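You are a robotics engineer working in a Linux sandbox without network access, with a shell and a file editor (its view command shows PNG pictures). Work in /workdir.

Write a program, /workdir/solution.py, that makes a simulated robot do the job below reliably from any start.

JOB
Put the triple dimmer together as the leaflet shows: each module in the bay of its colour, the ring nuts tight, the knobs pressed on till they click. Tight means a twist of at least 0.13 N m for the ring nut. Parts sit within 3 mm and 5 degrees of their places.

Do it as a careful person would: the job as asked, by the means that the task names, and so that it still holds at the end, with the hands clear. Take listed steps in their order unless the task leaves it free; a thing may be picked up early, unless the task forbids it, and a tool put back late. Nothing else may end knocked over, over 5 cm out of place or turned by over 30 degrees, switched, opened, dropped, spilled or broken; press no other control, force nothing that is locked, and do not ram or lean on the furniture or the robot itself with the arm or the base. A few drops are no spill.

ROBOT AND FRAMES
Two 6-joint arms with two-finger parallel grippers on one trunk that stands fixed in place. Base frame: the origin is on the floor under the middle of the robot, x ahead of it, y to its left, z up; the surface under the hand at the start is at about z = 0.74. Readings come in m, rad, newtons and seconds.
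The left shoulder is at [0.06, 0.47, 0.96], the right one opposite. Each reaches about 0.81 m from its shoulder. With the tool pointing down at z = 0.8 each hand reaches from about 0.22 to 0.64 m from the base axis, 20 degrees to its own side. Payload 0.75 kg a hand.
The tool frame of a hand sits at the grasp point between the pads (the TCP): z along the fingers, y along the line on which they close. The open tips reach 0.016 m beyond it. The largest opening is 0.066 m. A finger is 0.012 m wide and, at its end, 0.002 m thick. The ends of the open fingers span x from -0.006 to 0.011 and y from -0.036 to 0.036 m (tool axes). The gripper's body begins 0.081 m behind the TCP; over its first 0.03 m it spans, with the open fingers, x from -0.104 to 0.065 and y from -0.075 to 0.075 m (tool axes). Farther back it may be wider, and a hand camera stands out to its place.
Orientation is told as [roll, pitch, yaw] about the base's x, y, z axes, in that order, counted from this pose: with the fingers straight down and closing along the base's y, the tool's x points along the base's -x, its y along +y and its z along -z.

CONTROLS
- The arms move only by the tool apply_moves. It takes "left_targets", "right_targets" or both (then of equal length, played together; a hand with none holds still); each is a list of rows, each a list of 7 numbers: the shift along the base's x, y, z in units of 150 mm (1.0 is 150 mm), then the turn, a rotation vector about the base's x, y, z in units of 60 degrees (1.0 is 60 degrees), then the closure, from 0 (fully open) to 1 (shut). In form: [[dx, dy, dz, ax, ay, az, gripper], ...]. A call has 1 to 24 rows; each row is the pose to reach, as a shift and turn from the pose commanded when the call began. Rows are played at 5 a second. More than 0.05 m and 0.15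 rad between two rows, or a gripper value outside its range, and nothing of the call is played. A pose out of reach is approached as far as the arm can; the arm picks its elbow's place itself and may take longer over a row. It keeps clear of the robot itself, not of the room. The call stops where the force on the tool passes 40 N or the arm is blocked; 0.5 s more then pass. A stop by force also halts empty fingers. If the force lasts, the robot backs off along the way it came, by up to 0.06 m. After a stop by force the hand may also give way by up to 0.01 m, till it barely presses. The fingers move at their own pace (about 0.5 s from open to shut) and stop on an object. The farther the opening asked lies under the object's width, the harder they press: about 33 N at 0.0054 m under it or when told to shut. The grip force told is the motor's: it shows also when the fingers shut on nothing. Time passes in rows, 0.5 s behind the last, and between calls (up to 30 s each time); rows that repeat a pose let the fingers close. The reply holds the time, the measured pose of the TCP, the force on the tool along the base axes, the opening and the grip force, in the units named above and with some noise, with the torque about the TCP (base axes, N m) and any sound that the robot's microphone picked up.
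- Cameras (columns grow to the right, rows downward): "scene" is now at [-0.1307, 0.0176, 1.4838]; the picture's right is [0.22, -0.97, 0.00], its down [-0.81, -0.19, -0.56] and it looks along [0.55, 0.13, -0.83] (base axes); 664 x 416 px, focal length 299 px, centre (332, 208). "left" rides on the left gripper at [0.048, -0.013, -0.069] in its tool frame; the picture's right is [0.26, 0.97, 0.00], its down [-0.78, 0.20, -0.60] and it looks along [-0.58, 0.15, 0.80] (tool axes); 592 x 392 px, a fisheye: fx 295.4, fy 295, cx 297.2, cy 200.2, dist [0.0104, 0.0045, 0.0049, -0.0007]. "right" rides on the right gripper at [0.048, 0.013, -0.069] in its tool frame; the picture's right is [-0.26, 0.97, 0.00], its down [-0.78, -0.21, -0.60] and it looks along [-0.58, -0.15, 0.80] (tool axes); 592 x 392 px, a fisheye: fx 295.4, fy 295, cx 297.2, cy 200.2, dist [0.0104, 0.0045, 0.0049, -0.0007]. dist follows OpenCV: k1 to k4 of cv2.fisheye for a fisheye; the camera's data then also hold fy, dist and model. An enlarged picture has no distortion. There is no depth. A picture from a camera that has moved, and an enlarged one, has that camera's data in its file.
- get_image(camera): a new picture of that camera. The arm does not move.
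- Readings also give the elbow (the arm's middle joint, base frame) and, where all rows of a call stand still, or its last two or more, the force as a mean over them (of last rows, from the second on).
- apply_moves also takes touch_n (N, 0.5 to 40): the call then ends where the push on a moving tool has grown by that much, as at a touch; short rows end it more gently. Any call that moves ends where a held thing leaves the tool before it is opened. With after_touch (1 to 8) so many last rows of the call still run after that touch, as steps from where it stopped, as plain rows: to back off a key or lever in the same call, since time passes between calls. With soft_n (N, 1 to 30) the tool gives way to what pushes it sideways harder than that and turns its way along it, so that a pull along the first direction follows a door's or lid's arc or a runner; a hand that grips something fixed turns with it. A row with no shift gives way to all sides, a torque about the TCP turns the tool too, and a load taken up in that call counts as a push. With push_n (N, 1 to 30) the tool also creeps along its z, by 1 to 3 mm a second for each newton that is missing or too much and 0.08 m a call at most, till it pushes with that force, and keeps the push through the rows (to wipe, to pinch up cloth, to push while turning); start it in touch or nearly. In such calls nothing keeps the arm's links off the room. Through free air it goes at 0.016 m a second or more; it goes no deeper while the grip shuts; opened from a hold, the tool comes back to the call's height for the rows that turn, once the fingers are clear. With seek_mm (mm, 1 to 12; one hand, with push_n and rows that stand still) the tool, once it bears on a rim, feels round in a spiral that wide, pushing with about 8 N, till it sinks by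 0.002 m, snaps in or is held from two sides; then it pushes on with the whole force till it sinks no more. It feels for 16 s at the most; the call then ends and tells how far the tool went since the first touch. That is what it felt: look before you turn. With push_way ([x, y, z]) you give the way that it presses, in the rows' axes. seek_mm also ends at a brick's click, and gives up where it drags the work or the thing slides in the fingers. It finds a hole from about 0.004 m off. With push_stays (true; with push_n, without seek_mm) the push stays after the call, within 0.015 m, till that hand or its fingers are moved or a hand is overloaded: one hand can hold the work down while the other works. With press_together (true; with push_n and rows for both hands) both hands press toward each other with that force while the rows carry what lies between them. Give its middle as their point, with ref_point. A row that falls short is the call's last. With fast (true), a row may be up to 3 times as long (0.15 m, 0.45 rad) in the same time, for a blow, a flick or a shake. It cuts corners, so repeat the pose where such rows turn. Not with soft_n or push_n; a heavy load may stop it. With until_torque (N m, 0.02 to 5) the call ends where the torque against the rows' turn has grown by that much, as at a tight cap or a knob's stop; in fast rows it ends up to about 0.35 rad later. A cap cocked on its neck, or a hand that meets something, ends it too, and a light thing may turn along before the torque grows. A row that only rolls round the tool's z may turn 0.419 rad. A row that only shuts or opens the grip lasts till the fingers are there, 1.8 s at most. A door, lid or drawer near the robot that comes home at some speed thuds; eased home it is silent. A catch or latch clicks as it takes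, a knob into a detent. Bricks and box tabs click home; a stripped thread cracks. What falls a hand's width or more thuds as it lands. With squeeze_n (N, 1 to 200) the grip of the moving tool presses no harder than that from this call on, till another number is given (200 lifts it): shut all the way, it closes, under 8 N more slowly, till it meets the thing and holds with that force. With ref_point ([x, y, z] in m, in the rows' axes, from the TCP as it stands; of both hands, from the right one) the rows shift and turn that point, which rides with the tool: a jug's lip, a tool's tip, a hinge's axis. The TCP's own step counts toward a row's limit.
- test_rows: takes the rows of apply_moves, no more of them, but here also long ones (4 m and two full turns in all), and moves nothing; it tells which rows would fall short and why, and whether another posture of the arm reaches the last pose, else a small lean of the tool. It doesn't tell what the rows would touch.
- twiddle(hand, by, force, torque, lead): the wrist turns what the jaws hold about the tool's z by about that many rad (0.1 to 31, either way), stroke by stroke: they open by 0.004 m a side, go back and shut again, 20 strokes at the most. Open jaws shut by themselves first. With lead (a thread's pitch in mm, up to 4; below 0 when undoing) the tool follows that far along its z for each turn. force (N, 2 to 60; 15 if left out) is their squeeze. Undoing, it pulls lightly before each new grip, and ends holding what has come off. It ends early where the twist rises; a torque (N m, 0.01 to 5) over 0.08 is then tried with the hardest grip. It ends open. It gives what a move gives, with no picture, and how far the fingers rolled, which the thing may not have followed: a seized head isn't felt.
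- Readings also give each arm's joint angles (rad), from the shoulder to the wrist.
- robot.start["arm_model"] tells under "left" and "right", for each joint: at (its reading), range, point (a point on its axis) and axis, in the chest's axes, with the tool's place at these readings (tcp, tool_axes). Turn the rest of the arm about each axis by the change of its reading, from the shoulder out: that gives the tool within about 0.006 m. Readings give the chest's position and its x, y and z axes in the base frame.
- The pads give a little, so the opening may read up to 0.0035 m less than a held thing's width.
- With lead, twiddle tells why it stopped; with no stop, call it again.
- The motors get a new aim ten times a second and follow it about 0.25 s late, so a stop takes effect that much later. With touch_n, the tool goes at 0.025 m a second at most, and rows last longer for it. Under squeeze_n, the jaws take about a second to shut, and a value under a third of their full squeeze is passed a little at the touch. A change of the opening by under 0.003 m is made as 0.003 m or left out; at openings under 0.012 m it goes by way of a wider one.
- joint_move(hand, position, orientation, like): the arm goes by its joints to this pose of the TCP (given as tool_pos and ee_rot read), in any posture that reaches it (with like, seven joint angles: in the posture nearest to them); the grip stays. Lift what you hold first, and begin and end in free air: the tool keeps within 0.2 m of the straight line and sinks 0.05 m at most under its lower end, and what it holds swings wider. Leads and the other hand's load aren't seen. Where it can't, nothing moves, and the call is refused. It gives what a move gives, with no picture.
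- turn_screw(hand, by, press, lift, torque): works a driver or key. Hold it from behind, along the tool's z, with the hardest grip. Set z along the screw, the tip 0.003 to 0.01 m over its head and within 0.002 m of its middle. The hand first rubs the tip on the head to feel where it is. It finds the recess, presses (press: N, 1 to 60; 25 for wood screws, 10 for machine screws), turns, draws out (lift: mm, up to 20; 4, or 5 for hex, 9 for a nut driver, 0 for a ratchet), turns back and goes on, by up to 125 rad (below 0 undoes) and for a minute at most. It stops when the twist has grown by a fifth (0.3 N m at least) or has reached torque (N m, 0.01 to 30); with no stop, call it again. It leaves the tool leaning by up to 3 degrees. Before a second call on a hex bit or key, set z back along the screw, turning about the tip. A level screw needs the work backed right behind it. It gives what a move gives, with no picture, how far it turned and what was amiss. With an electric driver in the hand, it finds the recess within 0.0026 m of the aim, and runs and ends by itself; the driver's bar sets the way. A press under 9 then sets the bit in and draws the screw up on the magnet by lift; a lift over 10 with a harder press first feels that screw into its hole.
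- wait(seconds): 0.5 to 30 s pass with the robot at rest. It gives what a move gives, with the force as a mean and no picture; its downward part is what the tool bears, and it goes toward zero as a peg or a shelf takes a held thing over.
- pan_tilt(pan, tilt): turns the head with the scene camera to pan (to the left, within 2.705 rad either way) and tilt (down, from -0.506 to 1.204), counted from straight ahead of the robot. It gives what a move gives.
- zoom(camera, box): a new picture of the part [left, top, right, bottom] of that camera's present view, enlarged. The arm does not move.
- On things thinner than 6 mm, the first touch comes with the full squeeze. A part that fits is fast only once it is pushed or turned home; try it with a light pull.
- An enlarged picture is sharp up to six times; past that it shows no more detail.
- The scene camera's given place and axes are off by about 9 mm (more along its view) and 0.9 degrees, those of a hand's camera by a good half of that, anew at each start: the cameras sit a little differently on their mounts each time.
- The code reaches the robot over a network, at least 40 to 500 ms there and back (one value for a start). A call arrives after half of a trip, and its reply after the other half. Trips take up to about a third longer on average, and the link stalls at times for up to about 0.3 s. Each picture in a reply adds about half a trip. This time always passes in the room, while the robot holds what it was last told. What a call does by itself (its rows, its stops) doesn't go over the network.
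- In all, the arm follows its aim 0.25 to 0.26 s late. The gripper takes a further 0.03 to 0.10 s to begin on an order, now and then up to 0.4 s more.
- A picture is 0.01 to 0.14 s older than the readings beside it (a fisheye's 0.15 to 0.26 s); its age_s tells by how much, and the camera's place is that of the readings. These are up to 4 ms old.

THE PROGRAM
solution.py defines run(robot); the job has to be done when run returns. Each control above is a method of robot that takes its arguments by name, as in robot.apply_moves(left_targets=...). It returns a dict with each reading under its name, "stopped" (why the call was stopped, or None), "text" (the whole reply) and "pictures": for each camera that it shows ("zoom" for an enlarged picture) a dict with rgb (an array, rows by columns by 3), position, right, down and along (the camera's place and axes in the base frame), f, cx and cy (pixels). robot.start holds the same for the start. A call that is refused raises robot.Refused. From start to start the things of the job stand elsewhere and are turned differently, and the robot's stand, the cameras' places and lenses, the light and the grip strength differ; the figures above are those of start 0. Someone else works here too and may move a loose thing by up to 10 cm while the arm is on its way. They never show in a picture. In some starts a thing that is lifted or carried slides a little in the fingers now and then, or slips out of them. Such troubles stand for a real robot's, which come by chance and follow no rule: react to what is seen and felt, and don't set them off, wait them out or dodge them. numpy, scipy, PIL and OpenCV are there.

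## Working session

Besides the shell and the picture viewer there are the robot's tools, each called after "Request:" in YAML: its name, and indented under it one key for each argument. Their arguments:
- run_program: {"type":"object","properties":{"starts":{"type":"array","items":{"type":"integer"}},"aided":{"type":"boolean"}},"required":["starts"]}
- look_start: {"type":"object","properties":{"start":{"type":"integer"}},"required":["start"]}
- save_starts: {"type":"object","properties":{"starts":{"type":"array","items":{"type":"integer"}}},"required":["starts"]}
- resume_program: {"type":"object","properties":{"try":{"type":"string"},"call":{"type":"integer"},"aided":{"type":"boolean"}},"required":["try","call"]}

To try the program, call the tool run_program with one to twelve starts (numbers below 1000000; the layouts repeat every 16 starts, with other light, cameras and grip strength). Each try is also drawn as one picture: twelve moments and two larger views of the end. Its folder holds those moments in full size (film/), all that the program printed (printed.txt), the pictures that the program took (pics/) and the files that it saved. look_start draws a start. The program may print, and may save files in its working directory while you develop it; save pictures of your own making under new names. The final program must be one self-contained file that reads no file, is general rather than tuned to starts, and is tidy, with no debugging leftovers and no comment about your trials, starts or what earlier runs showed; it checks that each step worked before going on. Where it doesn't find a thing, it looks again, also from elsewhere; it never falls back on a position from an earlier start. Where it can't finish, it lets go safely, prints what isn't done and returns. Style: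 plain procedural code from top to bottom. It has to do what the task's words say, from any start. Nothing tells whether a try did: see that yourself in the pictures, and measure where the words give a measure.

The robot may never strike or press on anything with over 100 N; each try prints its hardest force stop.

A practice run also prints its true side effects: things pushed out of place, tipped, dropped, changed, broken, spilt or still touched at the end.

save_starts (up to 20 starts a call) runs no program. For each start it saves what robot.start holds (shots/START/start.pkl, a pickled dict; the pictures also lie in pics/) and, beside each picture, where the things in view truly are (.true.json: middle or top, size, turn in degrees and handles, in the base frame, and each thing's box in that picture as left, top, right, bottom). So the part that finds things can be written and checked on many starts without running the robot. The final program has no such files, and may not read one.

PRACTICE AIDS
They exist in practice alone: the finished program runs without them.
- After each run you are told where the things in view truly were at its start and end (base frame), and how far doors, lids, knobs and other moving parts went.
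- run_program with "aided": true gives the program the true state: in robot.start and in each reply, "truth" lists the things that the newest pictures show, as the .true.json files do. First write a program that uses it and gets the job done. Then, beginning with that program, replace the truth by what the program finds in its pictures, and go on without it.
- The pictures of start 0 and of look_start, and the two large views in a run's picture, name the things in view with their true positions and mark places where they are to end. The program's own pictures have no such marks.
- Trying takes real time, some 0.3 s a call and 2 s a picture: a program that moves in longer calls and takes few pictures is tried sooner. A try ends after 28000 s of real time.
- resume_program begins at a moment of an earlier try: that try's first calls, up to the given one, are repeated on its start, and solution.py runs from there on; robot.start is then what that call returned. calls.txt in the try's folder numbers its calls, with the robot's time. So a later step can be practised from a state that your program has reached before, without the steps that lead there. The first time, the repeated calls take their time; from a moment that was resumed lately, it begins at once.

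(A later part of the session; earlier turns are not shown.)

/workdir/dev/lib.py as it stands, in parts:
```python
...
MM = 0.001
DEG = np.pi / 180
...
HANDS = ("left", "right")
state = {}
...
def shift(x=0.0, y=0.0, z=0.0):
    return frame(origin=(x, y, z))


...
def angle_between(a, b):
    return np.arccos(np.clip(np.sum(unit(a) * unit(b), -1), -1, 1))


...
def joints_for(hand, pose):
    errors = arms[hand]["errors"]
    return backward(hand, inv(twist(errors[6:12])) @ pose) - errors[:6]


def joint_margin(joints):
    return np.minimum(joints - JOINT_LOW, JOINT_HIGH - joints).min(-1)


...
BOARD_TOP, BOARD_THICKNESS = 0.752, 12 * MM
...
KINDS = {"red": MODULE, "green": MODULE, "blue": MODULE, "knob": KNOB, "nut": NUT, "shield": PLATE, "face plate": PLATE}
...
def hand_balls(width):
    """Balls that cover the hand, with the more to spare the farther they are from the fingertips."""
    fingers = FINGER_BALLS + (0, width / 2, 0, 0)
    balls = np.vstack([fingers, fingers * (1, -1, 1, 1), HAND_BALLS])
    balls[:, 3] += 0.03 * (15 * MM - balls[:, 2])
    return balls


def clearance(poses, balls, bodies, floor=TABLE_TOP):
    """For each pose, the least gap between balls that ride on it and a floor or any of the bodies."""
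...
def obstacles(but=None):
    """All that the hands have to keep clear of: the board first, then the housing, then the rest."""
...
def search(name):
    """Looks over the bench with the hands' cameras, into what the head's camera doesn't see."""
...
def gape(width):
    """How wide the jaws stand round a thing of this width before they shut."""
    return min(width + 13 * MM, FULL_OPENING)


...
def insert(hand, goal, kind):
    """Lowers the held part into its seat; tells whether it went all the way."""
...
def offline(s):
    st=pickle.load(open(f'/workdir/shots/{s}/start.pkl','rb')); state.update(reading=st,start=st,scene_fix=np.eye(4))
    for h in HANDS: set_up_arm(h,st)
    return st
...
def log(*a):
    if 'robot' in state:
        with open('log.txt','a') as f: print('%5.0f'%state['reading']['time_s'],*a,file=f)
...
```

```bash
cd /workdir && grep -n "force on the tool passed" runs/029_start5[79]/calls.txt | cut -c1-400; ls runs/029_start59; grep -n " 172[0-9]\." runs/029_start59/calls.txt | cut -c1-330; tail -5 runs/029_start59/printed.txt
```

```text
calls.txt
ck
film
film.png
log.txt
n
pics
printed.txt
solution.py
776:776 1720.2 s apply_moves
777:777 1721.8 s apply_moves
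778:778 1723.4 s apply_moves
779:779 1725.0 s apply_moves
780:780 1726.0 s apply_moves
781:781 1728.2 s apply_moves
782:782 1729.2 s joint_move
783:783 1729.5 s zoom
The dimmer is put together.
```

```bash
cd /workdir && for x in 48:272 49:455 49:495 51:395 53:316 53:418 57:406 57:422 60:532 60:274; do s=${x%:*}; l=${x#*:}; echo "=== $x"; sed -n "$((l-5)),$((l+3))p" runs/029_start$s/log.txt | grep -v "TRUTH\|CK calls" | cut -c1-170; done
```

```text
=== 48:272
  940     down -0.0 [3.2 1.5 5.6] 
  941     down 8.0 [ 3.1  1.4 -1. ] 
  943     down -0.0 [5.  1.8 7.3] 
  944     down 8.0 [ 1.7  0.8 -3.4] 
  945     down -0.0 [3.9 2.2 6.6] 
  948 SETBACK
  956    #82 housing q 0.80 [0.3 0.6 0.1] [0.  0.  1.4]
  956 parts #83 knob [66, 192, 14] 4; knob [-62, 284, 13] 2; knob [193, 250, 1] 91; nut [145, 313, 5] 0; nut [122, 29, 4] 1
=== 49:455
 1590 inspect #92 knob right 2 q 0.44 merit 10 rival -4 at [-127.2 -123.2    5.8] moved [  0.1   5.9 -10.2] tilt 88.5
 1590   sits knob [-139.2  -73.1  -31.5] 88.5 -0.0
 1590   sits knob [-139.2 -123.1  -31.5] 88.5 -0.0
 1590 PLAN knob right STAGED w30 lean 2>0 cost 3.7 to [-103, -68, 15] tilt 90
 1610    #94 again knob q 0.10 [-3.8 -0.4 -0.3] [-0.  -0.8 -0.5]
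 1610 SETBACK
 1615    #95 housing q 0.81 [-0.6  0.9 -0.1] [0.  0.1 0.3]
 1615 parts #96 knob [-59, -167, 16] 1; knob [154, -3, 13] 0
=== 49:495
 1700     down 8 [-0.1  1.3  2.2] 
 1702     down -0.0 [-0.   1.1  3.7] 
 1703     down 8.0 [ 0.3 -0.7  5.8] 
 1704     down 8.0 [-0.9  1.1  0.1] 
 1705     down -0.0 [-0.1 -0.5  4.6] 
 1708 SETBACK
 1716    #110 housing q 0.82 [-0.6 -0.6 -0. ] [0.  0.1 0.2]
 1716 parts #111 knob [154, -3, 13] 0
=== 51:395
 1540   sits nut [ 1.5 -0.   0.2] 0.7 0.0
 1540 FAST nut
 1564 inspect #95 knob left 2 q 0.06 merit -39 rival -39 at [100.4 100.4  27.9] moved [-17.7  -3.8  14.7] tilt 88.3
 1564 SETBACK
 1571    #97 housing q 0.85 [-0.2  1.1 -0.2] [0.  0.1 1.4]
 1571 parts #98 knob [73, 38, 13] 0; knob [114, 189, 13] 0; knob [-122, 384, 0] 177
=== 53:316
 1143 FAST nut
 1168 inspect #77 nut left 2 q 0.34 merit -7 rival -13 at [133.1  96.8   2.7] moved [ 1.1 -0.2 -1.6] tilt 16.3
 1180 inspect #79 nut left 3 q 0.31 merit -18 rival -39 at [125.7  98.3  18.6] moved [-6.3  1.3 14.3] tilt 35.1
 1180 SETBACK
 1195    #82 housing q 0.85 [-0.6  0.  -0.1] [0. 0. 1.]
 1195 parts #83 knob [136, 34, 13] 0; knob [5, 203, 13] 0; knob [-165, 148, -2] 92; nut [125, 162, 5] 0
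=== 53:418
 1582     down -0.0 [-0.3  0.3  2. ] 
 1584     down 8.0 [-0.1  0.5  2.2] 
 1585     down -0.0 [ 0.9 -1.3  3.8] 
 1586     down 8.0 [ 0.4 -0.6  3.4] 
 1587     down -0.0 [ 0.2 -0.6  4.2] 
 1591 SETBACK
 1595    #98 housing q 0.85 [ 0.2  0.3 -0.1] [0.  0.  0.9]
 1595 parts #99 knob [136, 34, 13] 0; knob [-165, 148, -2] 92; knob [5, 203, 13] 0
=== 57:406
 1369 FAST nut
 1388 inspect #87 nut left 2 q 0.37 merit -2 rival -8 at [-127.9  325.8   -8.8] moved [ 7.8 -4.2 -2.4] tilt 88.6
 1401 inspect #89 nut left 3 q 0.28 merit -25 rival -35 at [-127.7  325.7   -9.3] moved [ 8.  -4.2 -2.8] tilt 88.5
 1401 SETBACK
 1416    #92 housing q 0.85 [ 1.3  0.8 -0.1] [ 0.  -0.  -0.1]
 1416 parts #93 knob [-29, 140, 13] 1; knob [109, 272, 13] 4; nut [-88, 354, -7] 1
=== 57:422
 1450     down -0.0 [3.8 0.2 3.4] 
 1451     down 8.0 [1.1 2.4 1.8] 
 1452     down -0.0 [3.4 0.6 3.1] 
 1453     down 8.0 [2.  1.7 1.1] 
 1454     down -0.0 [2.8 1.4 2.5] 
 1458 SETBACK
 1462    #100 housing q 0.84 [ 1.3  0.8 -0.1] [ 0.  -0.  -0.1]
 1462 parts #101 knob [-29, 140, 13] 1; knob [109, 272, 13] 4; nut [-88, 354, -7] 1
=== 60:532
 1780 FAST knob
 1789 inspect #114 knob left 2 q 0.43 merit 8 rival 7 at [-118.8  129.    12.3] moved [ 5.5  1.  -0.9] tilt 116.6
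 1800 inspect #116 knob left 3 q 0.32 merit -13 rival -36 at [-123.4  129.5    9.7] moved [ 0.9  1.4 -3.5] tilt 0.4
 1800 SETBACK
 1808    #119 housing q 0.83 [-0.3  0.9 -0.2] [0.  0.1 0.6]
 1808 parts #120 knob [-95, 86, 15] 0; knob [155, 197, 13] 1
=== 60:274
  916     down 8 [-1.1  1.3 -2.7] 
  917     down 0 [ 1.6 -1.6  4.9] 
  918     down 8 [-1.9  0.2 -4.6] 
  919     down 0 [ 1.  -1.   4.6] 
  922   grip 4.4 28.6
  925 NOT FAST nut
  934 inspect #88 nut left 2 q 0.60 merit 29 rival -15 at [ 1.2 48.7 40.1] moved [-0.3 -1.1 -6.1] tilt 0.7
```

```bash
cd /workdir && for x in 48:272 49:495 53:418 57:422; do s=${x%:*}; l=${x#*:}; echo "=== $x"; sed -n "$((l-14)),$((l+22))p" runs/029_start$s/log.txt | grep -v "TRUTH\|sits\|housing q" | cut -c1-150; done; echo; sed -n 255,290p runs/029_start60/log.txt | grep -v TRUTH | cut -c1-170
```

```text
=== 48:272
  900 CK calls 445 cpu 76
  914 inspect #79 nut left 2 q 0.51 merit 17 rival -99 at [120.9  28.1   3.6] moved [-0.5 -0.6 -0.3] tilt 5.1
  914 PLAN nut right final w19 lean 35>35 cost 1.9 to [0, 0, 42] tilt 0
  936    #81 again nut q 0.60 [-0.3  0.3 -0.3] [-0.3  0.   0. ]
  937     down 22 [ 1.6  0.  -3.6] 
  939     down 8 [ 1.2 -0.6 -5.1] 
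  940     down -0.0 [3.2 1.5 5.6] 
  941     down 8.0 [ 3.1  1.4 -1. ] 
  943     down -0.0 [5.  1.8 7.3] 
  944     down 8.0 [ 1.7  0.8 -3.4] 
  945     down -0.0 [3.9 2.2 6.6] 
  948 SETBACK
  956 parts #83 knob [66, 192, 14] 4; knob [-62, 284, 13] 2; knob [193, 250, 1] 91; nut [145, 313, 5] 0; nut [122, 29, 4] 1
  956 CK calls 474 cpu 84
  982 inspect #87 nut left 2 q 0.57 merit 27 rival -15 at [121.2  28.8   4. ] moved [-0.4  0.1 -0. ] tilt 0.3
  982 PLAN nut left final w19 lean 35>35 cost 2.0 to [0, 0, 42] tilt 0
  997    #89 again nut q 0.63 [-0.4  0.4 -0.1] [0.2 0.2 0. ]
  999     down 22 [-0.2 -0.8 -0.3] 
 1000     down 8 [-0.3 -0.9  0.3] 
 1002     down -0.0 [-0.2 -0.8 -0.5] 
 1004   grip 18.3 29.2
 1006    #90 again nut q 0.76 [0.3 0.6 0.3] [ 0.1  0.  -0.3]
 1011    #91 again nut q 0.72 [-0.1 -0.9 -0.4] [-0.2  0.1  0.5]
 1013     down 26 [0.8 0.4 1.6] 
 1014     down 19 [ 1.1 -0.4  0.7] 
 1015     down 10 [ 0.7 -0.6 -0.2] 
 1016     down 3 [ 0.1 -0.3 -1.5] 
 1017     down -1 [-0.1 -0.2  0.5] 
 1022   stroke 2.18 tips 8.1 7.8 axis [10.1 -0.3] [11.5 -0.3] tq -0.12 Fz 2.8 w 18.3 
=== 49:495
 1665 FAST knob
 1665 CK calls 842 cpu 101
 1688 inspect #107 knob left 2 q 0.69 merit 50 rival -17 at [154.2  -3.6  12. ] moved [ 0.2 -0.5 -0.8] tilt 0.1
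 1688 PLAN knob left final w30 lean 35>35 cost 2.1 to [0, 0, 37] tilt 0
 1697    #109 again knob q 0.87 [ 0.  -0.2 -0. ] [-0. -0. -0.]
 1699     down 22 [-1.4  1.8  3. ] 
 1700     down 8 [-0.1  1.3  2.2] 
 1702     down -0.0 [-0.   1.1  3.7] 
 1703     down 8.0 [ 0.3 -0.7  5.8] 
 1704     down 8.0 [-0.9  1.1  0.1] 
 1705     down -0.0 [-0.1 -0.5  4.6] 
 1708 SETBACK
 1716 parts #111 knob [154, -3, 13] 0
 1716 CK calls 869 cpu 105
 1737 inspect #115 knob left 2 q 0.71 merit 53 rival -17 at [154.2  -3.5  11.9] moved [ 0.5 -0.5 -1.2] tilt 0.8
 1737 PLAN knob left final w30 lean 35>35 cost 2.3 to [0, 0, 37] tilt 0
 1750    #117 again knob q 0.83 [ 0.   0.2 -0.4] [ 0.4 -0.1  0. ]
 1752     down 22 [0.3 1.7 2.1] 
 1753     down 8 [0.  0.4 1.2] 
 1754     down -0.0 [ 0.8 -0.5  4.5] 
 1756     down 8.0 [ 0.4 -0.3  4.7] 
 1756     down 8.0 [-0.3  0.4  3.4] 
 1758     down -0.0 [0.7 0.6 3.9] 
 1760   grip 27.5 32.7
 1762    #118 again knob q 0.87 [0.3 1.  0.4] [-0.1  1.7  0.4]
 1767    #119 again knob q 0.88 [-0.5  1.2  0. ] [ 0.3  0.1 -0.1]
 1769     down 31 [0.3 1.7 1.9] 
 1770     down 23 [-0.3  2.   1.4] 
 1772     down 15 [-0.3  2.2  2.1] 
 1773     down 8 [-1.1  0.7  2.8] 
=== 53:418
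 1540 CK calls 765 cpu 95
 1565 inspect #95 knob left 2 q 0.59 merit 32 rival -7 at [  6.1 203.4  10.7] moved [ 1.1  0.5 -2.4] tilt 0.3
 1565 PLAN knob left final w30 lean 10>10 cost 0.8 to [0, 50, 37] tilt 0
 1578    #97 again knob q 0.85 [ 0.  -0.1 -0.3] [ 0.1 -0.1 -0. ]
 1580     down 22 [-0.6  0.3  1.9] 
 1581     down 8 [ 0.4 -1.3  3. ] 
 1582     down -0.0 [-0.3  0.3  2. ] 
 1584     down 8.0 [-0.1  0.5  2.2] 
 1585     down -0.0 [ 0.9 -1.3  3.8] 
 1586     down 8.0 [ 0.4 -0.6  3.4] 
 1587     down -0.0 [ 0.2 -0.6  4.2] 
 1591 SETBACK
 1595 parts #99 knob [136, 34, 13] 0; knob [-165, 148, -2] 92; knob [5, 203, 13] 0
 1595 CK calls 794 cpu 100
 1616 inspect #103 knob left 2 q 0.58 merit 31 rival -2 at [  6.4 203.2  11.5] moved [ 1.4  0.3 -1.6] tilt 0.3
 1616 PLAN knob left final w30 lean 10>10 cost 0.8 to [0, 50, 37] tilt 0
 1624    #105 again knob q 0.79 [-0.2  0.   0.1] [ 0.1 -0.2 -0. ]
 1626     down 22 [ 0.1 -1.1  2.5] 
 1628     down 8 [ 0.3 -1.3  2.4] 
 1629     down -0.0 [ 0.  -0.3  2.9] 
 1630     down 8.0 [-0.3 -0.7  0.5] 
 1631     down -0.0 [ 0.1 -0.9  2.2] 
 1632     down 8.0 [-0.6  0.3  1.5] 
 1633     down -0.0 [ 0.5 -0.3  3.5] 
 1636   grip 28.3 27.4
 1638    #106 again knob q 0.78 [ 0.1 -0.3  0.9] [ 0.4 -0.   0.2]
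 1643    #107 again knob q 0.82 [ 0.2 -0.6 -0.1] [-0.2 -0.1  0.1]
 1645     down 31 [-0.6 -0.5  2.5] 
=== 57:422
 1416 parts #93 knob [-29, 140, 13] 1; knob [109, 272, 13] 4; nut [-88, 354, -7] 1
 1416 CK calls 704 cpu 99
 1433 inspect #97 nut left 2 q 0.51 merit 18 rival -13 at [-84.8 355.3  -8.2] moved [ 2.8  1.4 -1.1] tilt 2.1
 1433 PLAN nut left final w19 lean 30>30 cost 1.7 to [0, -50, 42] tilt 0
 1445    #99 again nut q 0.53 [ 0.2 -0.5  0.3] [ 0.1 -0.2 -0. ]
 1447     down 22 [3.  2.  2.6] 
 1448     down 8 [2.2 2.1 3.3] 
 1450     down -0.0 [3.8 0.2 3.4] 
 1451     down 8.0 [1.1 2.4 1.8] 
 1452     down -0.0 [3.4 0.6 3.1] 
 1453     down 8.0 [2.  1.7 1.1] 
 1454     down -0.0 [2.8 1.4 2.5] 
 1458 SETBACK
 1462 parts #101 knob [-29, 140, 13] 1; knob [109, 272, 13] 4; nut [-88, 354, -7] 1
 1462 CK calls 729 cpu 108
 1480 inspect #105 nut left 2 q 0.52 merit 19 rival -12 at [-84.6 355.1  -8.1] moved [ 3.   1.2 -1. ] tilt 1.2
 1480 PLAN nut left final w19 lean 30>30 cost 1.7 to [0, -50, 42] tilt 0
 1493    #107 again nut q 0.56 [-0.  -0.2  0. ] [ 0.  -0.1  0. ]
 1495     down 22 [1.1 2.7 2.1] 
 1496     down 8 [1.2 2.7 2.4] 
 1498     down -0.0 [2.4 0.7 2.7] 
 1499     down 8.0 [-0.   3.1  1.7] 
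 1500     down -0.0 [2.6 1.2 2.2] 
 1501     down 8.0 [1.3 1.8 0.9] 
 1502     down -0.0 [2.2 1.1 1.6] 
 1505   grip 18.2 33.0
 1506    #108 again nut q 0.76 [0.7 1.2 0.6] [-0.3 -0.9  0.3]
 1516    #109 again nut q 0.72 [ 1.3 -1.3  0.3] [0.1 0.2 0.3]
 1518     down 26 [1.4 1.2 0.2] 
 1519     down 19 [1.  0.8 2.6] 
 1521     down 10 [0.7 1.9 1.5] 

  833   stroke 2.96 tips 5.2 4.4 axis [3.8 0.1] [ 2.5 -0.7] tq -0.04 Fz 4.3 w 18.7 
  843     down 0 [-0.7  1.1 -1.5] 
  845   grip 19.0 29.3
  851   stroke 2.96 tips 2.6 2.1 axis [ 3.8 -0.9] [ 2.3 -1. ] tq -0.03 Fz 4.6 w 19.0 
  861     down 0 [ 0.2  0.5 -1.5] 
  863   grip 18.2 28.8
  869   stroke 2.96 tips 2.5 1.5 axis [ 3.6 -0.2] [ 2.3 -0.6] tq -0.08 Fz 3.3 w 18.2 
  879     down 0 [-0.6  0.8 -1.1] 
  881   grip 18.7 29.2
  887   stroke 2.96 tips 2.6 2.1 axis [ 3.6 -1.2] [ 3.3 -1.1] tq -0.03 Fz 4.5 w 18.2 
  897     down 0 [-0.2  0.2 -1.4] 
  899   grip 18.7 28.8
  905   stroke 2.96 tips 2.4 1.8 axis [ 3.6 -0.6] [ 2.  -0.8] tq -0.02 Fz 5.3 w 18.7 
  915     down 0 [ 0.8 -1.7  4.7] 
  916     down 8 [-1.1  1.3 -2.7] 
  917     down 0 [ 1.6 -1.6  4.9] 
  918     down 8 [-1.9  0.2 -4.6] 
  919     down 0 [ 1.  -1.   4.6] 
  922   grip 4.4 28.6
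  925 NOT FAST nut
  925 CK calls 472 cpu 91
  934 inspect #88 nut left 2 q 0.60 merit 29 rival -15 at [ 1.2 48.7 40.1] moved [-0.3 -1.1 -6.1] tilt 0.7
  934   sits nut [ 1.2 98.7  0. ] 0.0 -0.4
  934   sits nut [ 1.2 48.7  0. ] 0.0 -0.4
  934   sits nut [ 1.2 -1.3  0. ] 0.0 -0.4
  944   strokes left 170.0 lean 10.0
  945     down 22 [-0.8  0.3 -1.4] 
  947     down 8 [-0.6 -0.3 -1.2] 
  948     down 0 [-0.8  0.4 -2.4] 
  949     down 8 [-1.3  1.7 -2.7] 
  950     down 0 [ 0.1 -0.5  2.7] 
  951     down 8 [-2.   1.3 -3.8] 
  952     down 0 [-0.3 -1.3 -0.5] 
  955   grip 18.2 28.6
  961   stroke 2.95 tips 3.8 2.8 axis [ 2.3 -0.2] [ 1.  -0.8] tq -0.06 Fz 4.0 w 18.2 
```

```bash
cd /workdir && cat > tmp/miss.py <<'E'
import re,sys,numpy as np
for s in sys.argv[2:]:
    hand='?'; out=[]; cur=[]; tag=''
    def flush():
        global cur
        if cur: out.append('%s %s%s %s'%(cur[0][0],hand[0],tag,np.round(np.mean([c[1] for c in cur],0)).astype(int).tolist()))
        cur=[]
    for l in open(f'runs/{sys.argv[1]}_start{s}/log.txt'):
        m=re.search(r'PLAN (\w+)(?: plate)? (left|right)',l)
        if m: flush(); hand=m[2]; tag=' '+m[1]
        m=re.search(r'strokes (left|right)',l)
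        if m: flush(); hand=m[1]; tag=' T'
        m=re.match(r'\s*(\d+)\s+down (\S+) \[(.*?)\]',l)
        if m and float(m[2])>7: cur.append((m[1],[float(v) for v in m[3].split()]))
        if 'STOP' in l or 'SAID' in l and 'heard' not in l: flush(); out.append('**'+l[:90].strip())
    flush(); print(s,' | '.join(out)); print()
E
python3 tmp/miss.py 029 49 53 57 59
```

```text
49 194 l red [0, 0, -2] | 248 l green [-1, 1, -3] | 303 l blue [0, 1, -2] | 358 r shield [0, 0, -1] | 421 r face [0, 0, -4] | 478 l nut [-1, 0, -2] | 518 l T [0, 0, -4] | 819 l nut [0, 0, 0] | 860 l T [1, 0, 0] | 1134 l nut [0, 0, -1] | 1180 r T [2, -1, -2] | 1543 l knob [0, 1, 2] | 1640 r knob [0, -1, -1] | 1699 l knob [-1, 1, 3] | 1752 l knob [0, 1, 3]

53 197 r red [-1, 0, -3] | 254 l blue [0, 0, -2] | 303 l green [1, 0, -1] | 368 r shield [0, 0, -3] | 415 r face [-1, 0, -4] | 482 l nut [0, 0, -2] | 522 l T [0, 1, -3] | 802 l nut [0, 0, -1] | 849 r T [0, 1, -1] | 1226 l nut [0, -1, 1] | 1271 r T [0, 0, -1] | 1580 l knob [0, 0, 3] | 1626 l knob [0, -1, 2] | 1702 l knob [-1, 0, 2] | 1793 l knob [-1, 0, 1] | 1859 r knob [0, 0, -1] | **1867 STOP apply_moves stopped in row 4 (right hand): the held thing left the tool; the co | 1914 l knob [0, -2, 0] | 1967 l knob [-1, -1, 0] | 2022 r knob [0, 0, 0]

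57 206 l red [-1, 0, -2] | 264 l green [-1, 1, -3] | 327 l green [1, 0, -2] | 390 r green [-1, 0, -2] | 446 l blue [0, 0, -2] | 510 r shield [-1, 0, -3] | 563 r face [-1, 0, -2] | 628 l nut [0, 2, -3] | 671 l T [0, 0, -3] | 1004 r nut [-1, 2, -3] | 1042 r T [0, 1, -2] | 1447 l nut [2, 2, 2] | 1495 l nut [1, 2, 2] | 1549 r T [0, -1, 0] | 1837 l knob [1, 1, 1] | 1893 l knob [1, 2, 1] | **1917 STOP apply_moves stopped in row 2 (left hand): the force on the tool passed its limi | 2010 r knob [0, 0, 0]

59 220 l red [0, 0, -2] | 279 l blue [0, 0, -1] | 334 l blue [0, 0, -1] | 391 l blue [1, 1, -1] | 442 l green [0, 0, -2] | 508 r shield [0, 0, -2] | 573 r face [0, 0, -3] | 643 l nut [0, 0, -1] | 687 l T [1, 1, -2] | 982 l nut [0, 0, -1] | 1033 r T [1, 0, -2] | 1348 r nut [0, 0, 0] | 1396 r T [0, 0, -1] | 1700 l knob [0, 1, 0] | **1726 STOP apply_moves stopped in row 1 (left hand): the force on the tool passed its limi | 1760 l knob [0, 0, 0] | 1816 l knob [0, 0, 0]
```

```bash
cd /workdir && ls runs/ | tail -15; grep -ril "hardest" runs/029* 2>/dev/null | head; head -3 runs/029_start59/calls.txt; tail -3 runs/029_start59/calls.txt; for s in 48 49 51 53 54 57 58 59 60 61 63; do python3 - $s <<'E'
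import re,sys
s=sys.argv[1]; tot=0; out=[]; last=[]
for l in open(f'/workdir/runs/029_start{s}/log.txt'):
    m=re.search(r'stroke (\S+) tips (\S+) (\S+) .*tq (\S+) Fz (\S+) w (\S+) ?(.*)',l)
    if m: tot+=float(m[1]); last.append('%s%s(%s)'%(m[1],'*' if m[7] else '',m[3]))
    if 'FAST nut' in l:
        out.append('%.2f turns n=%d: %s%s'%(tot/6.283,len(last),' '.join(last[-4:]),' NOT' if 'NOT' in l else '')); 
        if 'NOT' not in l: tot=0; last=[]
print(s,' | '.join(out))
E
done
```

```text
027_start50
028_start39
028_start46
029_start48
029_start49
029_start50
029_start51
029_start53
029_start54
029_start57
029_start58
029_start59
029_start60
029_start61
029_start63
1 4.5 s apply_moves
2 9.9 s apply_moves
3 10.2 s get_image
847 1859.0 s apply_moves
848 1863.2 s apply_moves
849 1863.5 s get_image
48 6.20 turns n=18: 2.78(2.9) 0.38*(1.8) 0.17(1.1) 0.05*(2.1) | 6.09 turns n=17: 3.05(4.0) 1.24*(2.8) 0.15(2.7) 0.09*(3.9) | 6.19 turns n=18: 0.15(4.1) 0.48*(4.5) 0.15(4.0) 0.03*(4.3)
49 6.08 turns n=15: 3.06(4.8) 1.12*(5.2) 0.17(5.0) 0.30*(3.7) | 6.15 turns n=15: 2.97(4.5) 2.71*(3.6) 0.15(3.5) 0.29*(4.6) | 6.19 turns n=16: 3.04(0.9) 0.22*(2.2) 0.16(0.6) 0.27*(3.8)
51 6.14 turns n=16: 3.05(1.3) 0.16*(3.8) 0.15(3.7) 0.29*(3.8) | 6.16 turns n=15: 3.04(2.9) 2.74*(2.5) 0.14(2.5) 0.32*(4.0) | 6.26 turns n=16: 3.04(2.6) 1.12*(3.8) 0.15(3.8) 0.06*(4.0)
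53 6.12 turns n=15: 3.05(2.2) 1.67*(1.2) 0.16(0.6) 0.03*(5.9) | 6.27 turns n=17: 0.17(2.1) 0.51*(2.2) 0.16(1.6) 0.04*(2.4) | 6.16 turns n=16: 3.05(2.0) 0.52*(4.0) 0.15(3.8) 0.05*(5.4)
54 6.19 turns n=23: 1.90(2.2) 0.19*(2.8) 0.16(1.6) 0.28*(4.0) | 6.10 turns n=27: 1.57(4.4) 0.97*(1.6) 0.17(1.8) 0.05*(5.0) | 6.15 turns n=26: 1.66(2.8) 0.07*(3.7) 0.17(2.5) 0.20*(4.8)
57 6.11 turns n=16: 2.79(5.9) 1.89*(4.8) 0.16(4.9) 0.11*(2.6) | 6.77 turns n=17: 3.05(3.0) 1.13*(2.4) 0.17(2.0) 0.06*(4.1) | 6.18 turns n=16: 3.05(4.0) 0.72*(5.0) 0.15(4.7) 0.19*(5.3)
58 6.15 turns n=17: 3.04(4.7) 0.09*(5.1) 0.15(3.7) 0.19*(2.5) | 6.12 turns n=15: 3.05(3.0) 2.66*(2.0) 0.15(1.9) 0.22*(5.1) | 6.16 turns n=16: 3.04(2.5) 0.17*(4.7) 0.16(4.2) 0.18*(4.6)
59 6.12 turns n=15: 3.05(3.3) 1.43*(2.4) 0.16(2.2) 0.27*(4.5) | 6.10 turns n=15: 3.05(3.7) 2.66*(1.8) 0.16(1.6) 0.12*(5.1) | 6.10 turns n=15: 3.05(4.6) 1.52*(1.1) 0.15(1.2) 0.07*(4.0)
60 5.18 turns n=11: 2.96(2.1) 2.96(1.5) 2.96(2.1) 2.96(1.8) NOT | 6.13 turns n=15: 2.95(2.8) 2.67*(4.1) 0.18(4.0) 0.13*(4.7) | 6.22 turns n=17: 0.16(1.5) 0.50*(5.2) 0.16(4.4) 0.08*(3.4) | 6.13 turns n=16: 3.05(4.4) 0.54*(2.8) 0.15(2.7) 0.08*(3.3)
61 6.39 turns n=16: 3.04(2.8) 0.17*(4.2) 0.16(4.0) 0.20*(5.2) | 6.15 turns n=15: 3.05(4.9) 1.53*(3.3) 0.17(3.3) 0.36*(2.9) | 6.15 turns n=15: 3.05(0.7) 2.08*(1.6) 0.17(1.6) 0.13*(2.4)
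63 6.83 turns n=17: 3.05(0.6) 0.03*(6.1) 0.16(4.7) 0.04*(5.6) | 6.13 turns n=15: 3.05(3.9) 1.49*(4.0) 0.16(3.9) 0.26*(4.4) | 6.17 turns n=16: 3.05(4.0) 0.28*(4.9) 0.15(4.8) 0.37*(4.0)
```

```bash
cd /workdir && grep "parts #" runs/029_start57/log.txt | cut -c1-330; cat > tmp/pl8.py <<'E'
import sys; sys.path.insert(0,'/workdir/dev')
from lib import *
import lib
offline(0); state.update(clutter=[],failures=[],ghosts=[])
for hx,hy in((.43,-.03),(.48,.02),(.53,.02)):
  H=shift(hx,hy,BOARD_TOP); state['housing']=H
  for name in('nut','knob'):
    keep=[dict(name=n,kind=KINDS[n],pose=H@shift(0,y*MM,z*MM),seat=0) for n,y,z in(('green',-50,3),('red',0,3),('blue',50,3),('shield',0,29),('face plate',0,32))]
    print('housing',hx,hy,name); xs=(45,50,55,60,65,70,80,90,100,120,140); print('   y\\x',*['%4d'%x for x in xs])
    for y in(-90,-60,-30,0,30,60,90):
      row=[]
      for x in xs:
        part=dict(name=name,kind=KINDS[name],pose=H@shift(x*MM,y*MM,0),waits=0); state['parts']=keep+[part]; hs=part['kind']['holds']; best=-99
        for h in HANDS:
          tools=part['pose']@hs['tool']; lean=angle_between(tools[:,:3,2],-Z); sl=tools[:,2,1]
          J=joints_for(h,tools); m=np.minimum(joint_margin(J),joint_margin(joints_for(h,shift(z=.05)@tools)))
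          ok=(m>.03)&(lean<56*DEG)&(abs(sl)<.52); board,*others=obstacles(part); balls=hand_balls(gape(hs['width'][0]))
          if ok.any():
            c=np.minimum(clearance(tools[ok],balls,others,0),clearance(tools[ok],balls[balls[:,2]<-.03],[board])); best=max(best,c.max()*1e3)
        row.append('%4.0f'%best)
      print('%6d'%y,*row)
E
python3 tmp/pl8.py
```

```text
    9 parts #4 shield [-32, -226, 6] 0; face plate [67, -226, 8] 0; red [-59, 269, 12] 0; green [21, 355, -1] 89; blue [-138, 238, 10] 0; knob [-31, 139, 13] 1; knob [60, 41, 12] 0; knob [107, 271, 13] 3; nut [14, 159, 5] 0; nut [130, 34, 4] 1; nut [-136, 330, -6] 44
 1416 parts #93 knob [-29, 140, 13] 1; knob [109, 272, 13] 4; nut [-88, 354, -7] 1
 1462 parts #101 knob [-29, 140, 13] 1; knob [109, 272, 13] 4; nut [-88, 354, -7] 1
 1928 parts #129 
 1941 parts #133 knob [61, 41, 13] 1
housing 0.43 -0.03 nut
   y\x   45   50   55   60   65   70   80   90  100  120  140
   -90    7    8   12   16   21   26   36   40   40   40   39
   -60    0    5   10   15   19   21   29   34   39   39   38
   -30    1    6    9   12   13   17   21   30   33   38   36
     0   -4    1    6    6    7    9   17   25   27   34   33
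    30   -8   -3    1   -0    2    7   10   17   22   30   30
    60   -4    1    6    6    9    9   18   26   27   34   34
    90    6    7    9   14   18   21   26   31   34   38   36
housing 0.43 -0.03 knob
   y\x   45   50   55   60   65   70   80   90  100  120  140
   -90   12   12   15   19   24   28   38   44   46   45   44
   -60    2    7   11   16   21   25   32   36   45   43   43
   -30    4    8   10   15   18   19   24   32   35   39   41
     0   -1    3    7    7    9   12   19   23   29   34   37
    30   -5   -3    2    1    6    5   11   15   20   28   34
    60   -1    3    7    7    9   12   19   24   29   34   39
    90   11   12   14   16   20   24   29   35   35   42   41
housing 0.48 0.02 nut
   y\x   45   50   55   60   65   70   80   90  100  120  140
   -90    1    4    5    7   11   12   17   25   29   32   32
   -60   -8   -3   -1    0    1    3   10   12   17   25   27
   -30  -10  -10   -8   -6   -4   -0    1    8    8   15   10
     0  -10   -6   -3   -3   -3   -1    4    8   10   13    9
    30   -6   -3    1   -0    2    5    9   12   18   25   27
    60   -4    1    6    6    6    9   17   20   27   32   32
    90    6    7    9   14   15   19   25   31   33   36   34
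housing 0.48 0.02 knob
   y\x   45   50   55   60   65   70   80   90  100  120  140
   -90    3    8    8    9   14   16   19   23   30   34   37
   -60   -5   -3    2    1    4    4   10   15   18   24   32
   -30   -8   -7   -4   -4   -3   -3    2    7   10   18   11
     0   -7   -5   -4   -1   -2    1    5    8   12   19   15
    30   -3   -3    2    3    6    8   11   12   18   27   30
    60   -1    3    7    7    9   12   19   23   29   31   37
    90   11   12   14   16   19   22   28   35   35   39   39
housing 0.53 0.02 nut
   y\x   45   50   55   60   65   70   80   90  100  120  140
   -90   -4   -4   -3   -1    2    6   13   13   20   20    6
   -60  -10  -10   -9   -4   -5   -3   -2    0    3    5  -99
   -30  -12  -11  -10  -10   -8   -9   -8   -9  -14  -99  -99
     0  -12  -11  -10  -10  -10  -11   -9   -4   -8  -99  -99
    30  -11  -11  -10   -7   -6   -3    1    1    3   -1  -99
    60  -10   -6   -1   -2   -1   -0    5    8   12   17   14
    90   -1    1    2    4    7    7   15   21   23   27   23
housing 0.53 0.02 knob
   y\x   45   50   55   60   65   70   80   90  100  120  140
   -90   -3   -3   -3   -1    2    5   11   17   16   18   18
   -60   -8   -8   -8   -6   -3   -1   -1    4    4    6  -99
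   -30  -10   -9  -10  -10   -9   -8   -7   -6  -11  -99  -99
     0  -10   -8  -10   -8   -9   -8   -5   -4   -5  -99  -99
    30   -8   -7   -7   -4   -5   -5    2    4    5    2  -15
    60   -7   -5   -1   -1    2    1    7    9   14   16   18
    90    1    5    5    6   10   11   13   20   25   29   31
```

```bash
cd /workdir && cat dev/p6*.py; for s in 48 49 50 51 53 54 57 58 59 60 61 63; do grep -m1 "parts #" runs/029_start$s/log.txt | tr ';' '\n' | wc -l; done | tr '\n' ' '
```

```text
# ---------------------------------------------------------------- finding the parts

def support_under(point):
    over_board = np.all(np.abs(carry(inv(state["housing"]), point)[..., :2] / MM - BOARD_MIDDLE) < BOARD_HALF, -1)
    return np.where(over_board, BOARD_TOP, TABLE_TOP)


def on_bench(points):
    return np.all(np.abs(carry(inv(state["housing"]), points)[..., :2] - (0.04, 0.05)) < (0.265, 0.5), -1)


def blobs(picture, name, covers, grain=3):
    """Pixels of each patch of a colour that lies on the bench and behind none of the covering screens."""
    mask = colour_mask(picture, name)
    ground = onto_level(picture, np.c_[columns, rows], TABLE_TOP)
    shown = on_bench(ground)
    for screen in covers + picture["screens"]:
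        shown[shown] = ~hidden(ground[shown], picture["pose"][:3, 3], *screen)
    mask[rows, columns] = shown
    mask = cv2.morphologyEx(mask.astype(np.uint8), cv2.MORPH_OPEN, np.ones((grain, grain)))
    count, labels = cv2.connectedComponents(cv2.dilate(mask, np.ones((7, 7))))
    return [np.c_[columns, rows][labels[rows, columns] == label] for label in range(1, count)]


def spots(picture, name, covers):
    """Where on the bench the picture shows patches of this part's colour and size, the largest first."""
    found = []
    for pixels in sorted(blobs(picture, name, covers), key=len, reverse=True):
        middle = cv2.boundingRect(pixels) @ np.array([[1, 0], [0, 1], [0.5, 0], [0, 0.5]]) - 0.5
        height = 6 * MM if name == "nut" else 13 * MM
        point = onto_level(picture, middle, support_under(onto_level(picture, middle, BOARD_TOP + height)) + height)
        area = len(pixels) * (carry(inv(picture["pose"]), point)[2] / picture["f"] / MM) ** 2
        if KINDS[name]["area"][0] < area < KINDS[name]["area"][1]:
            found.append(point)
    return found


def middle_of(part):
    return carry(part["pose"], part["kind"]["middle"] * MM * Z)


def in_room(picture, but=None):
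    """The picture, with what stands about in the room as screens."""
    return dict(picture, screens=picture["screens"] + screens(obstacles(but), 2.5 * MM))


def fit_part(pictures, kind, point, turns, shifts, spread, keep):
    """The likeliest poses of a part whose middle lies about a point, the best first."""
    poses = [shift(*point) @ way @ shift(z=-kind["middle"] * MM) for way in turns]
    reach = 0.002 * pictures[0]["f"] / norm(point - pictures[0]["pose"][:3, 3])
    reaches = np.maximum(reach * np.array([1, 0.75, 0.5, 0.35, 0.25, 0, 0]), 2)
    fits = [refine(pictures, kind, pose, [spread] * 3 + [0.15] * 3, reaches)
            for pose in sweep(pictures, kind, poses, shifts, kind["cell"] * MM, keep)]
    return sorted(fits, key=lambda fit: -fit["merit"])


def add_part(name, pose, picture):
    state["parts"].append({"name": name, "kind": KINDS[name], "pose": pose, "seen_from": picture["pose"][:3, :3],
                           "waits": 0})


def missing(name):
    """How many parts of this name are not yet found."""
    return (3 if name in ("knob", "nut") else 1) - sum(part["name"] == name for part in state["parts"])


def credit(fit, kind):
    """A fit's quality, lessened where closer looks have already found nothing."""
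    middle = carry(fit["pose"], kind["middle"] * MM * Z)
    return fit["quality"] - 0.1 * sum(norm(middle - ghost) < 15 * MM for ghost in state["ghosts"])


def spot_parts(pictures):
    """Adds the modules, knobs and nuts that these pictures show to the known parts."""
    for name in filter(missing, (*COLOURS, "knob", "nut")):
        kind, covers, leads, found = KINDS[name], screens(obstacles()[1:], -2 * MM), [], []
        for picture in pictures:
            for point in spots(picture, name, covers)[:8]:
                pixel = project(picture, point)
                leads.append((min(*pixel, *(picture["rgb"].shape[1::-1] - pixel)), point, picture))
        for inset, point, picture in sorted(leads, key=lambda item: -item[0]):
            if inset > 10 and all(norm(point - other[1]) > 18 * MM for other in found):
                shifts = view_shifts(picture, 0.007, 0.0012)
                fit = fit_part([in_room(picture)], kind, point, kind["turns"], shifts, 0.002, 6)[0]
                if credit(fit, kind) > (0.58 if picture["camera"] == "scene" else 0.45):
                    found.append((credit(fit, kind), point, fit["pose"], picture))
        for _, _, pose, picture in sorted(found, key=lambda item: -item[0])[:missing(name)]:
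            add_part(name, pose, picture)


def spot_plate(name, overview, covers):
    """Adds the shield or the face plate to the known parts, if it shows clear of the covering bodies."""
    origin = state["housing"] @ shift(0.04, 0.05, 0.008)
    places = carry(origin, level_shifts(0.26, 0.5, 0.004))
    places = places[colour_share(overview, name, places[:, None] + level_shifts(0.012, 0.012, 0.012)) > 0.6]
    for screen in screens(covers, -10 * MM):
        places = places[~hidden(places, overview["pose"][:3, 3], *screen)]
    for _ in range(4):
        if not len(places):
            break
        poses = origin @ spin(Z, span(90 * DEG, 3 * DEG))
        guess = sweep([overview], PLATE, poses, places - origin[:3, 3], 0.004, 1)[0]
        places = places[norm(places - guess[:3, 3], axis=1) > 0.03]
        close = take_close_up("scene", guess[:3, 3], 0.11)
        ray = unit(guess[:3, 3] - close["pose"][:3, 3])
        shifts = np.vstack([view_shifts(close, 0.016, 0.002) - nearer * ray for nearer in (0, 0.025, 0.05)])
        for turns in (spin(Z, span(6 * DEG, 1.5 * DEG)), PLATE["turns"]):
            fit = fit_part([close], PLATE, guess[:3, 3], frame(guess[:3, :3]) @ turns, shifts, 0.004, 6)[0]
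            if fit["quality"] > 0.85:
                break
        share = colour_share(close, name, carry(fit["pose"], grid((-14, 14), span(70, 10), [3]) * MM))
        note(name + " %.2f" % share, close, PLATE, fit) #DBG
        if credit(fit, PLATE) > 0.6 and share > 0.7:
            add_part(name, fit["pose"], close)
            break


def spot_on_housing(name, picture):
    """Adds a module, knob or nut that has fallen onto the housing or into it to the known parts."""
    kind, point = KINDS[name], carry(state["housing"], (0, 0, 0.03 if name in COLOURS else 0.043))
    places = carry(state["housing"], level_shifts(0.027, 0.081, 0.0015)) + (point - state["housing"][:3, 3])
    for part in state["parts"]:
        if part["kind"] is kind:
            taken = onto_level(picture, project(picture, middle_of(part)), point[2])
            places = places[norm(places - taken, axis=1) > kind["radius"] * MM / 2]
    if kind is MODULE:
        places = places[colour_share(picture, name, places[:, None] + level_shifts(0.008, 0.008, 0.008)) > 0.25]
    if len(places):
        turns = [way for way in kind["turns"] if kind is not NUT or way[2, 2] > 0.8]
        fits = fit_part([picture], kind, point, turns, places - point, 0.002, 10)
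        fit = max(fits, key=lambda it: credit(it, kind))
        note(name + " on housing", picture, kind, fit) #DBG
        if credit(fit, kind) > 0.6:
            add_part(name, fit["pose"], picture)


def spot_clutter(overview):
    """Marks the leaflet and any heap of cloth as things to keep clear of."""
    housing = state["housing"]
    poses = [housing @ shift(0.26, 0, -BOARD_THICKNESS) @ spin(Z, yaw) for yaw in span(24 * DEG, 3 * DEG)]
    guesses = sweep([overview], LEAFLET, poses, level_shifts(0.11, 0.3, 0.006), 0.006, 3)
    fit = best_fit([overview], LEAFLET, guesses, [0.02, 0.02, 1e-4, 1e-4, 0.03, 0.1])
    note("leaflet", overview, LEAFLET, fit) #DBG
    if fit["quality"] > 0.5:
        state["clutter"].append(body(fit["pose"] @ LEAFLET_LEAN, (150, 212, 5), (148.5, 0, 0)))
    for pixels in blobs(overview, "cloth", screens(obstacles(), -0.01), grain=13):
        ground = carry(inv(housing), onto_level(overview, pixels, TABLE_TOP + 0.02))[:, :2] / MM
        low, high = ground.min(0), ground.max(0)
        state["clutter"].append(body(housing, (*(high - low) / 2, 40), (*(high + low) / 2, 28)))
        log("heap", low, high) #DBG


def assembly():
    """The housing as it looks with the plates that are on it."""
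    top = 29 + sum(3 for part in state["parts"] if part["kind"] is PLATE and "seat" in part)
    if top == 29:
        return HOUSING
    return shape([HOUSING["edges"], outline(rectangle(29, 84, top))], [block(29, 84, 0, top)])


def measure_housing(picture, search):
    """Where the housing is in this picture; where it has plainly moved, all that is fitted in it moves along."""
    housing, model = state["housing"], assembly()
    fitted = [part for part in state["parts"] if "seat" in part]
    covers = [it for part in fitted if part["kind"] is not PLATE for it in bodies_of(part)]
    view = dict(picture, screens=picture["screens"] + screens(covers, -MM))
    poses = [housing @ spin(Z, yaw) for yaw in span(4 * search, 0.02)]
    guesses = sweep([view], model, poses, level_shifts(search, search, 0.001), 0.001, 2)
    fit = best_fit([view], model, [housing, *guesses], [0.002, 0.002, 0.0004, 0.002, 0.002, 0.02])
    note("housing", view, model, fit, housing) #DBG
    if fit["quality"] < 0.5:
        return housing
    moved = norm(carry(fit["pose"], np.outer(BAYS * MM, Y)) - carry(housing, np.outer(BAYS * MM, Y)), axis=1).max()
    if moved > (2 if picture["camera"] == "scene" else 3.5) * MM:
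        state["housing"] = shift(*fit["pose"][:2, 3], BOARD_TOP) @ spin(Z, heading(fit["pose"][:3, 0]))
        for part in fitted:
            part["pose"] = state["housing"] @ part["seat"]
    return fit["pose"]


def survey(strays=()):
    """Finds all loose parts anew with the head's camera; the strays may also lie on the housing."""
    for hand in HANDS:
        park(hand)
    state["parts"] = [part for part in state["parts"] if "seat" in part]
    overview, close = scene_overview(), take_close_up("scene", state["housing"][:3, 3], 0.11)
    measure_housing(close, 0.03)
    for name in filter(missing, ("shield", "face plate")):
        spot_plate(name, overview, state["clutter"] if name in strays else obstacles()[1:])
    middles = carry(state["housing"], grid((-0.1, 0.11), (-0.19, 0.21), [0]))
    tiles = [take_close_up("scene", middle, 0.15) for middle in middles]
    spot_parts(tiles)
    for name in filter(missing, strays):
        if KINDS[name] is not PLATE:
            spot_on_housing(name, close)
    log_parts(tiles) #DBG


def search(name):
    """Looks over the bench with the hands' cameras, into what the head's camera doesn't see."""
    wanted = missing(name)
    for place in sorted(grid((-0.15, 0.03, 0.17), span(0.36, 0.18), [0]), key=lambda it: norm(it - 0.08 * X)):
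        point = carry(state["housing"], place)
        hand = "left" if place[1] >= 0 else "right"
        tools, sights, costs = viewpoints(hand, point + 0.04 * Z, (0.15, 0.19))
        if len(tools) and go_to(hand, tools[(costs + 4 * sights[:, 2]).argmin()]):
            picture = take_close_up(hand, point, 0.15)
            spot_parts([picture])
            log_parts([picture]) #DBG
        if missing(name) < wanted:
            break


def straighten(kind, pose):
    """A pose set level where it nearly is, and of a round part turned so that its y axis lies level."""
    middle, axis = carry(pose, kind["middle"] * MM * Z), pose[:3, 2]
    if axis[2] < 0 and (kind is NUT or kind is PLATE):
        pose, axis = pose @ spin(X, np.pi), -axis
    rotation = spin(Z, heading(axis)) @ spin(Y, angle_between(axis, Z)) if kind["round"] else frame(pose[:3, :3])
    if angle_between(axis, Z) < (11 if kind["round"] else 3) * DEG:
        rotation = spin(Z, 0.0 if kind["round"] else heading(pose[:3, 0]))
        resting = support_under(middle) + kind["middle"] * MM
        middle[2] = resting if abs(middle[2] - resting) < 2.5 * MM else middle[2]
    return shift(*middle) @ rotation @ shift(z=-kind["middle"] * MM)


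def inspect(part):
    """Looks at a part from two or three sides with a hand's camera, to learn just how it lies."""
    kind, point = part["kind"], middle_of(part)
    views = {hand: viewpoints(hand, point, (0.2, 0.25) if kind is PLATE else (0.14, 0.18, 0.23), part) for hand in HANDS}
    hand = max(HANDS, key=lambda it: len(views[it][0]))
    tools, sights, costs = views[hand]
    step = 1.4 * kind["cell"] * MM
    shifts = grid(span(0.004, step), span(0.004, step), span(0.024, step)) @ part["seen_from"].T
    turns = [frame(part["pose"][:3, :3]), *spin(Z, heading(part["pose"][:3, 0])) @ kind["turns"]]
    pictures, fits = [], []
    for _ in range(min(len(tools), 4)):
        best = costs.argmin()
        costs = costs + 3 * np.exp(-(angle_between(sights, sights[best]) / 0.5) ** 2)
        if go_to(hand, tools[best]):
            pictures.append(in_room(take_close_up(hand, point, kind["radius"] * MM), part))
        if len(pictures) > 1:
            fits = fit_part(pictures, kind, point, turns, shifts, 0.004, 10)
            apart = [angle_between(fit["pose"][:3, 2], fits[0]["pose"][:3, 2]) for fit in fits]
            rivals = [fit["merit"] for fit, angle in zip(fits, apart) if 0.3 < angle < (2.8 if kind is NUT else 4)]
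            log_fits(part, pictures, fits, rivals) #DBG
            if len(pictures) > 2 or fits[0]["merit"] > max(rivals, default=-np.inf) + 12 or fits[0]["quality"] < 0.25:
                break
    if not fits or fits[0]["quality"] < (0.35 if kind is NUT else 0.4):
        state["ghosts"].append(point)
        return False
    part["pose"] = straighten(kind, fits[0]["pose"])
    return True


def look_again(hand, part, pose, pivot, spread):
    """The part's pose as the hand's camera now sees it, within a spread about a pivot from a pose; else None."""
    kind = part["kind"]
    picture = take_close_up(hand, carry(pose, kind["middle"] * MM * Z), (kind["radius"] - 4) * MM)
    view = in_room(picture, part)
    ways = [np.eye(4)] + [spin(axis, way * angle) for axis, angle in zip(np.eye(3), spread[3:]) if angle > 0.05
                          for way in (-2, -1, 1, 2)]
    poses = [pivot @ way @ inv(pivot) @ pose for way in ways]
    guesses = sweep([view], kind, poses, view_shifts(view, 2 * spread[0], 0.0005), 0.0005, 3)
    fit = best_fit([view], kind, [pose, *guesses], spread, prior=pose, pivot=pivot, reaches=(8, 6, 4, 3, 2, 2))
    note("again " + part["name"], view, kind, fit, pose) #DBG
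    return fit["pose"] if fit["quality"] > 0.35 else None


11 11 11 11 11 11 11 11 11 11 11 11 
```

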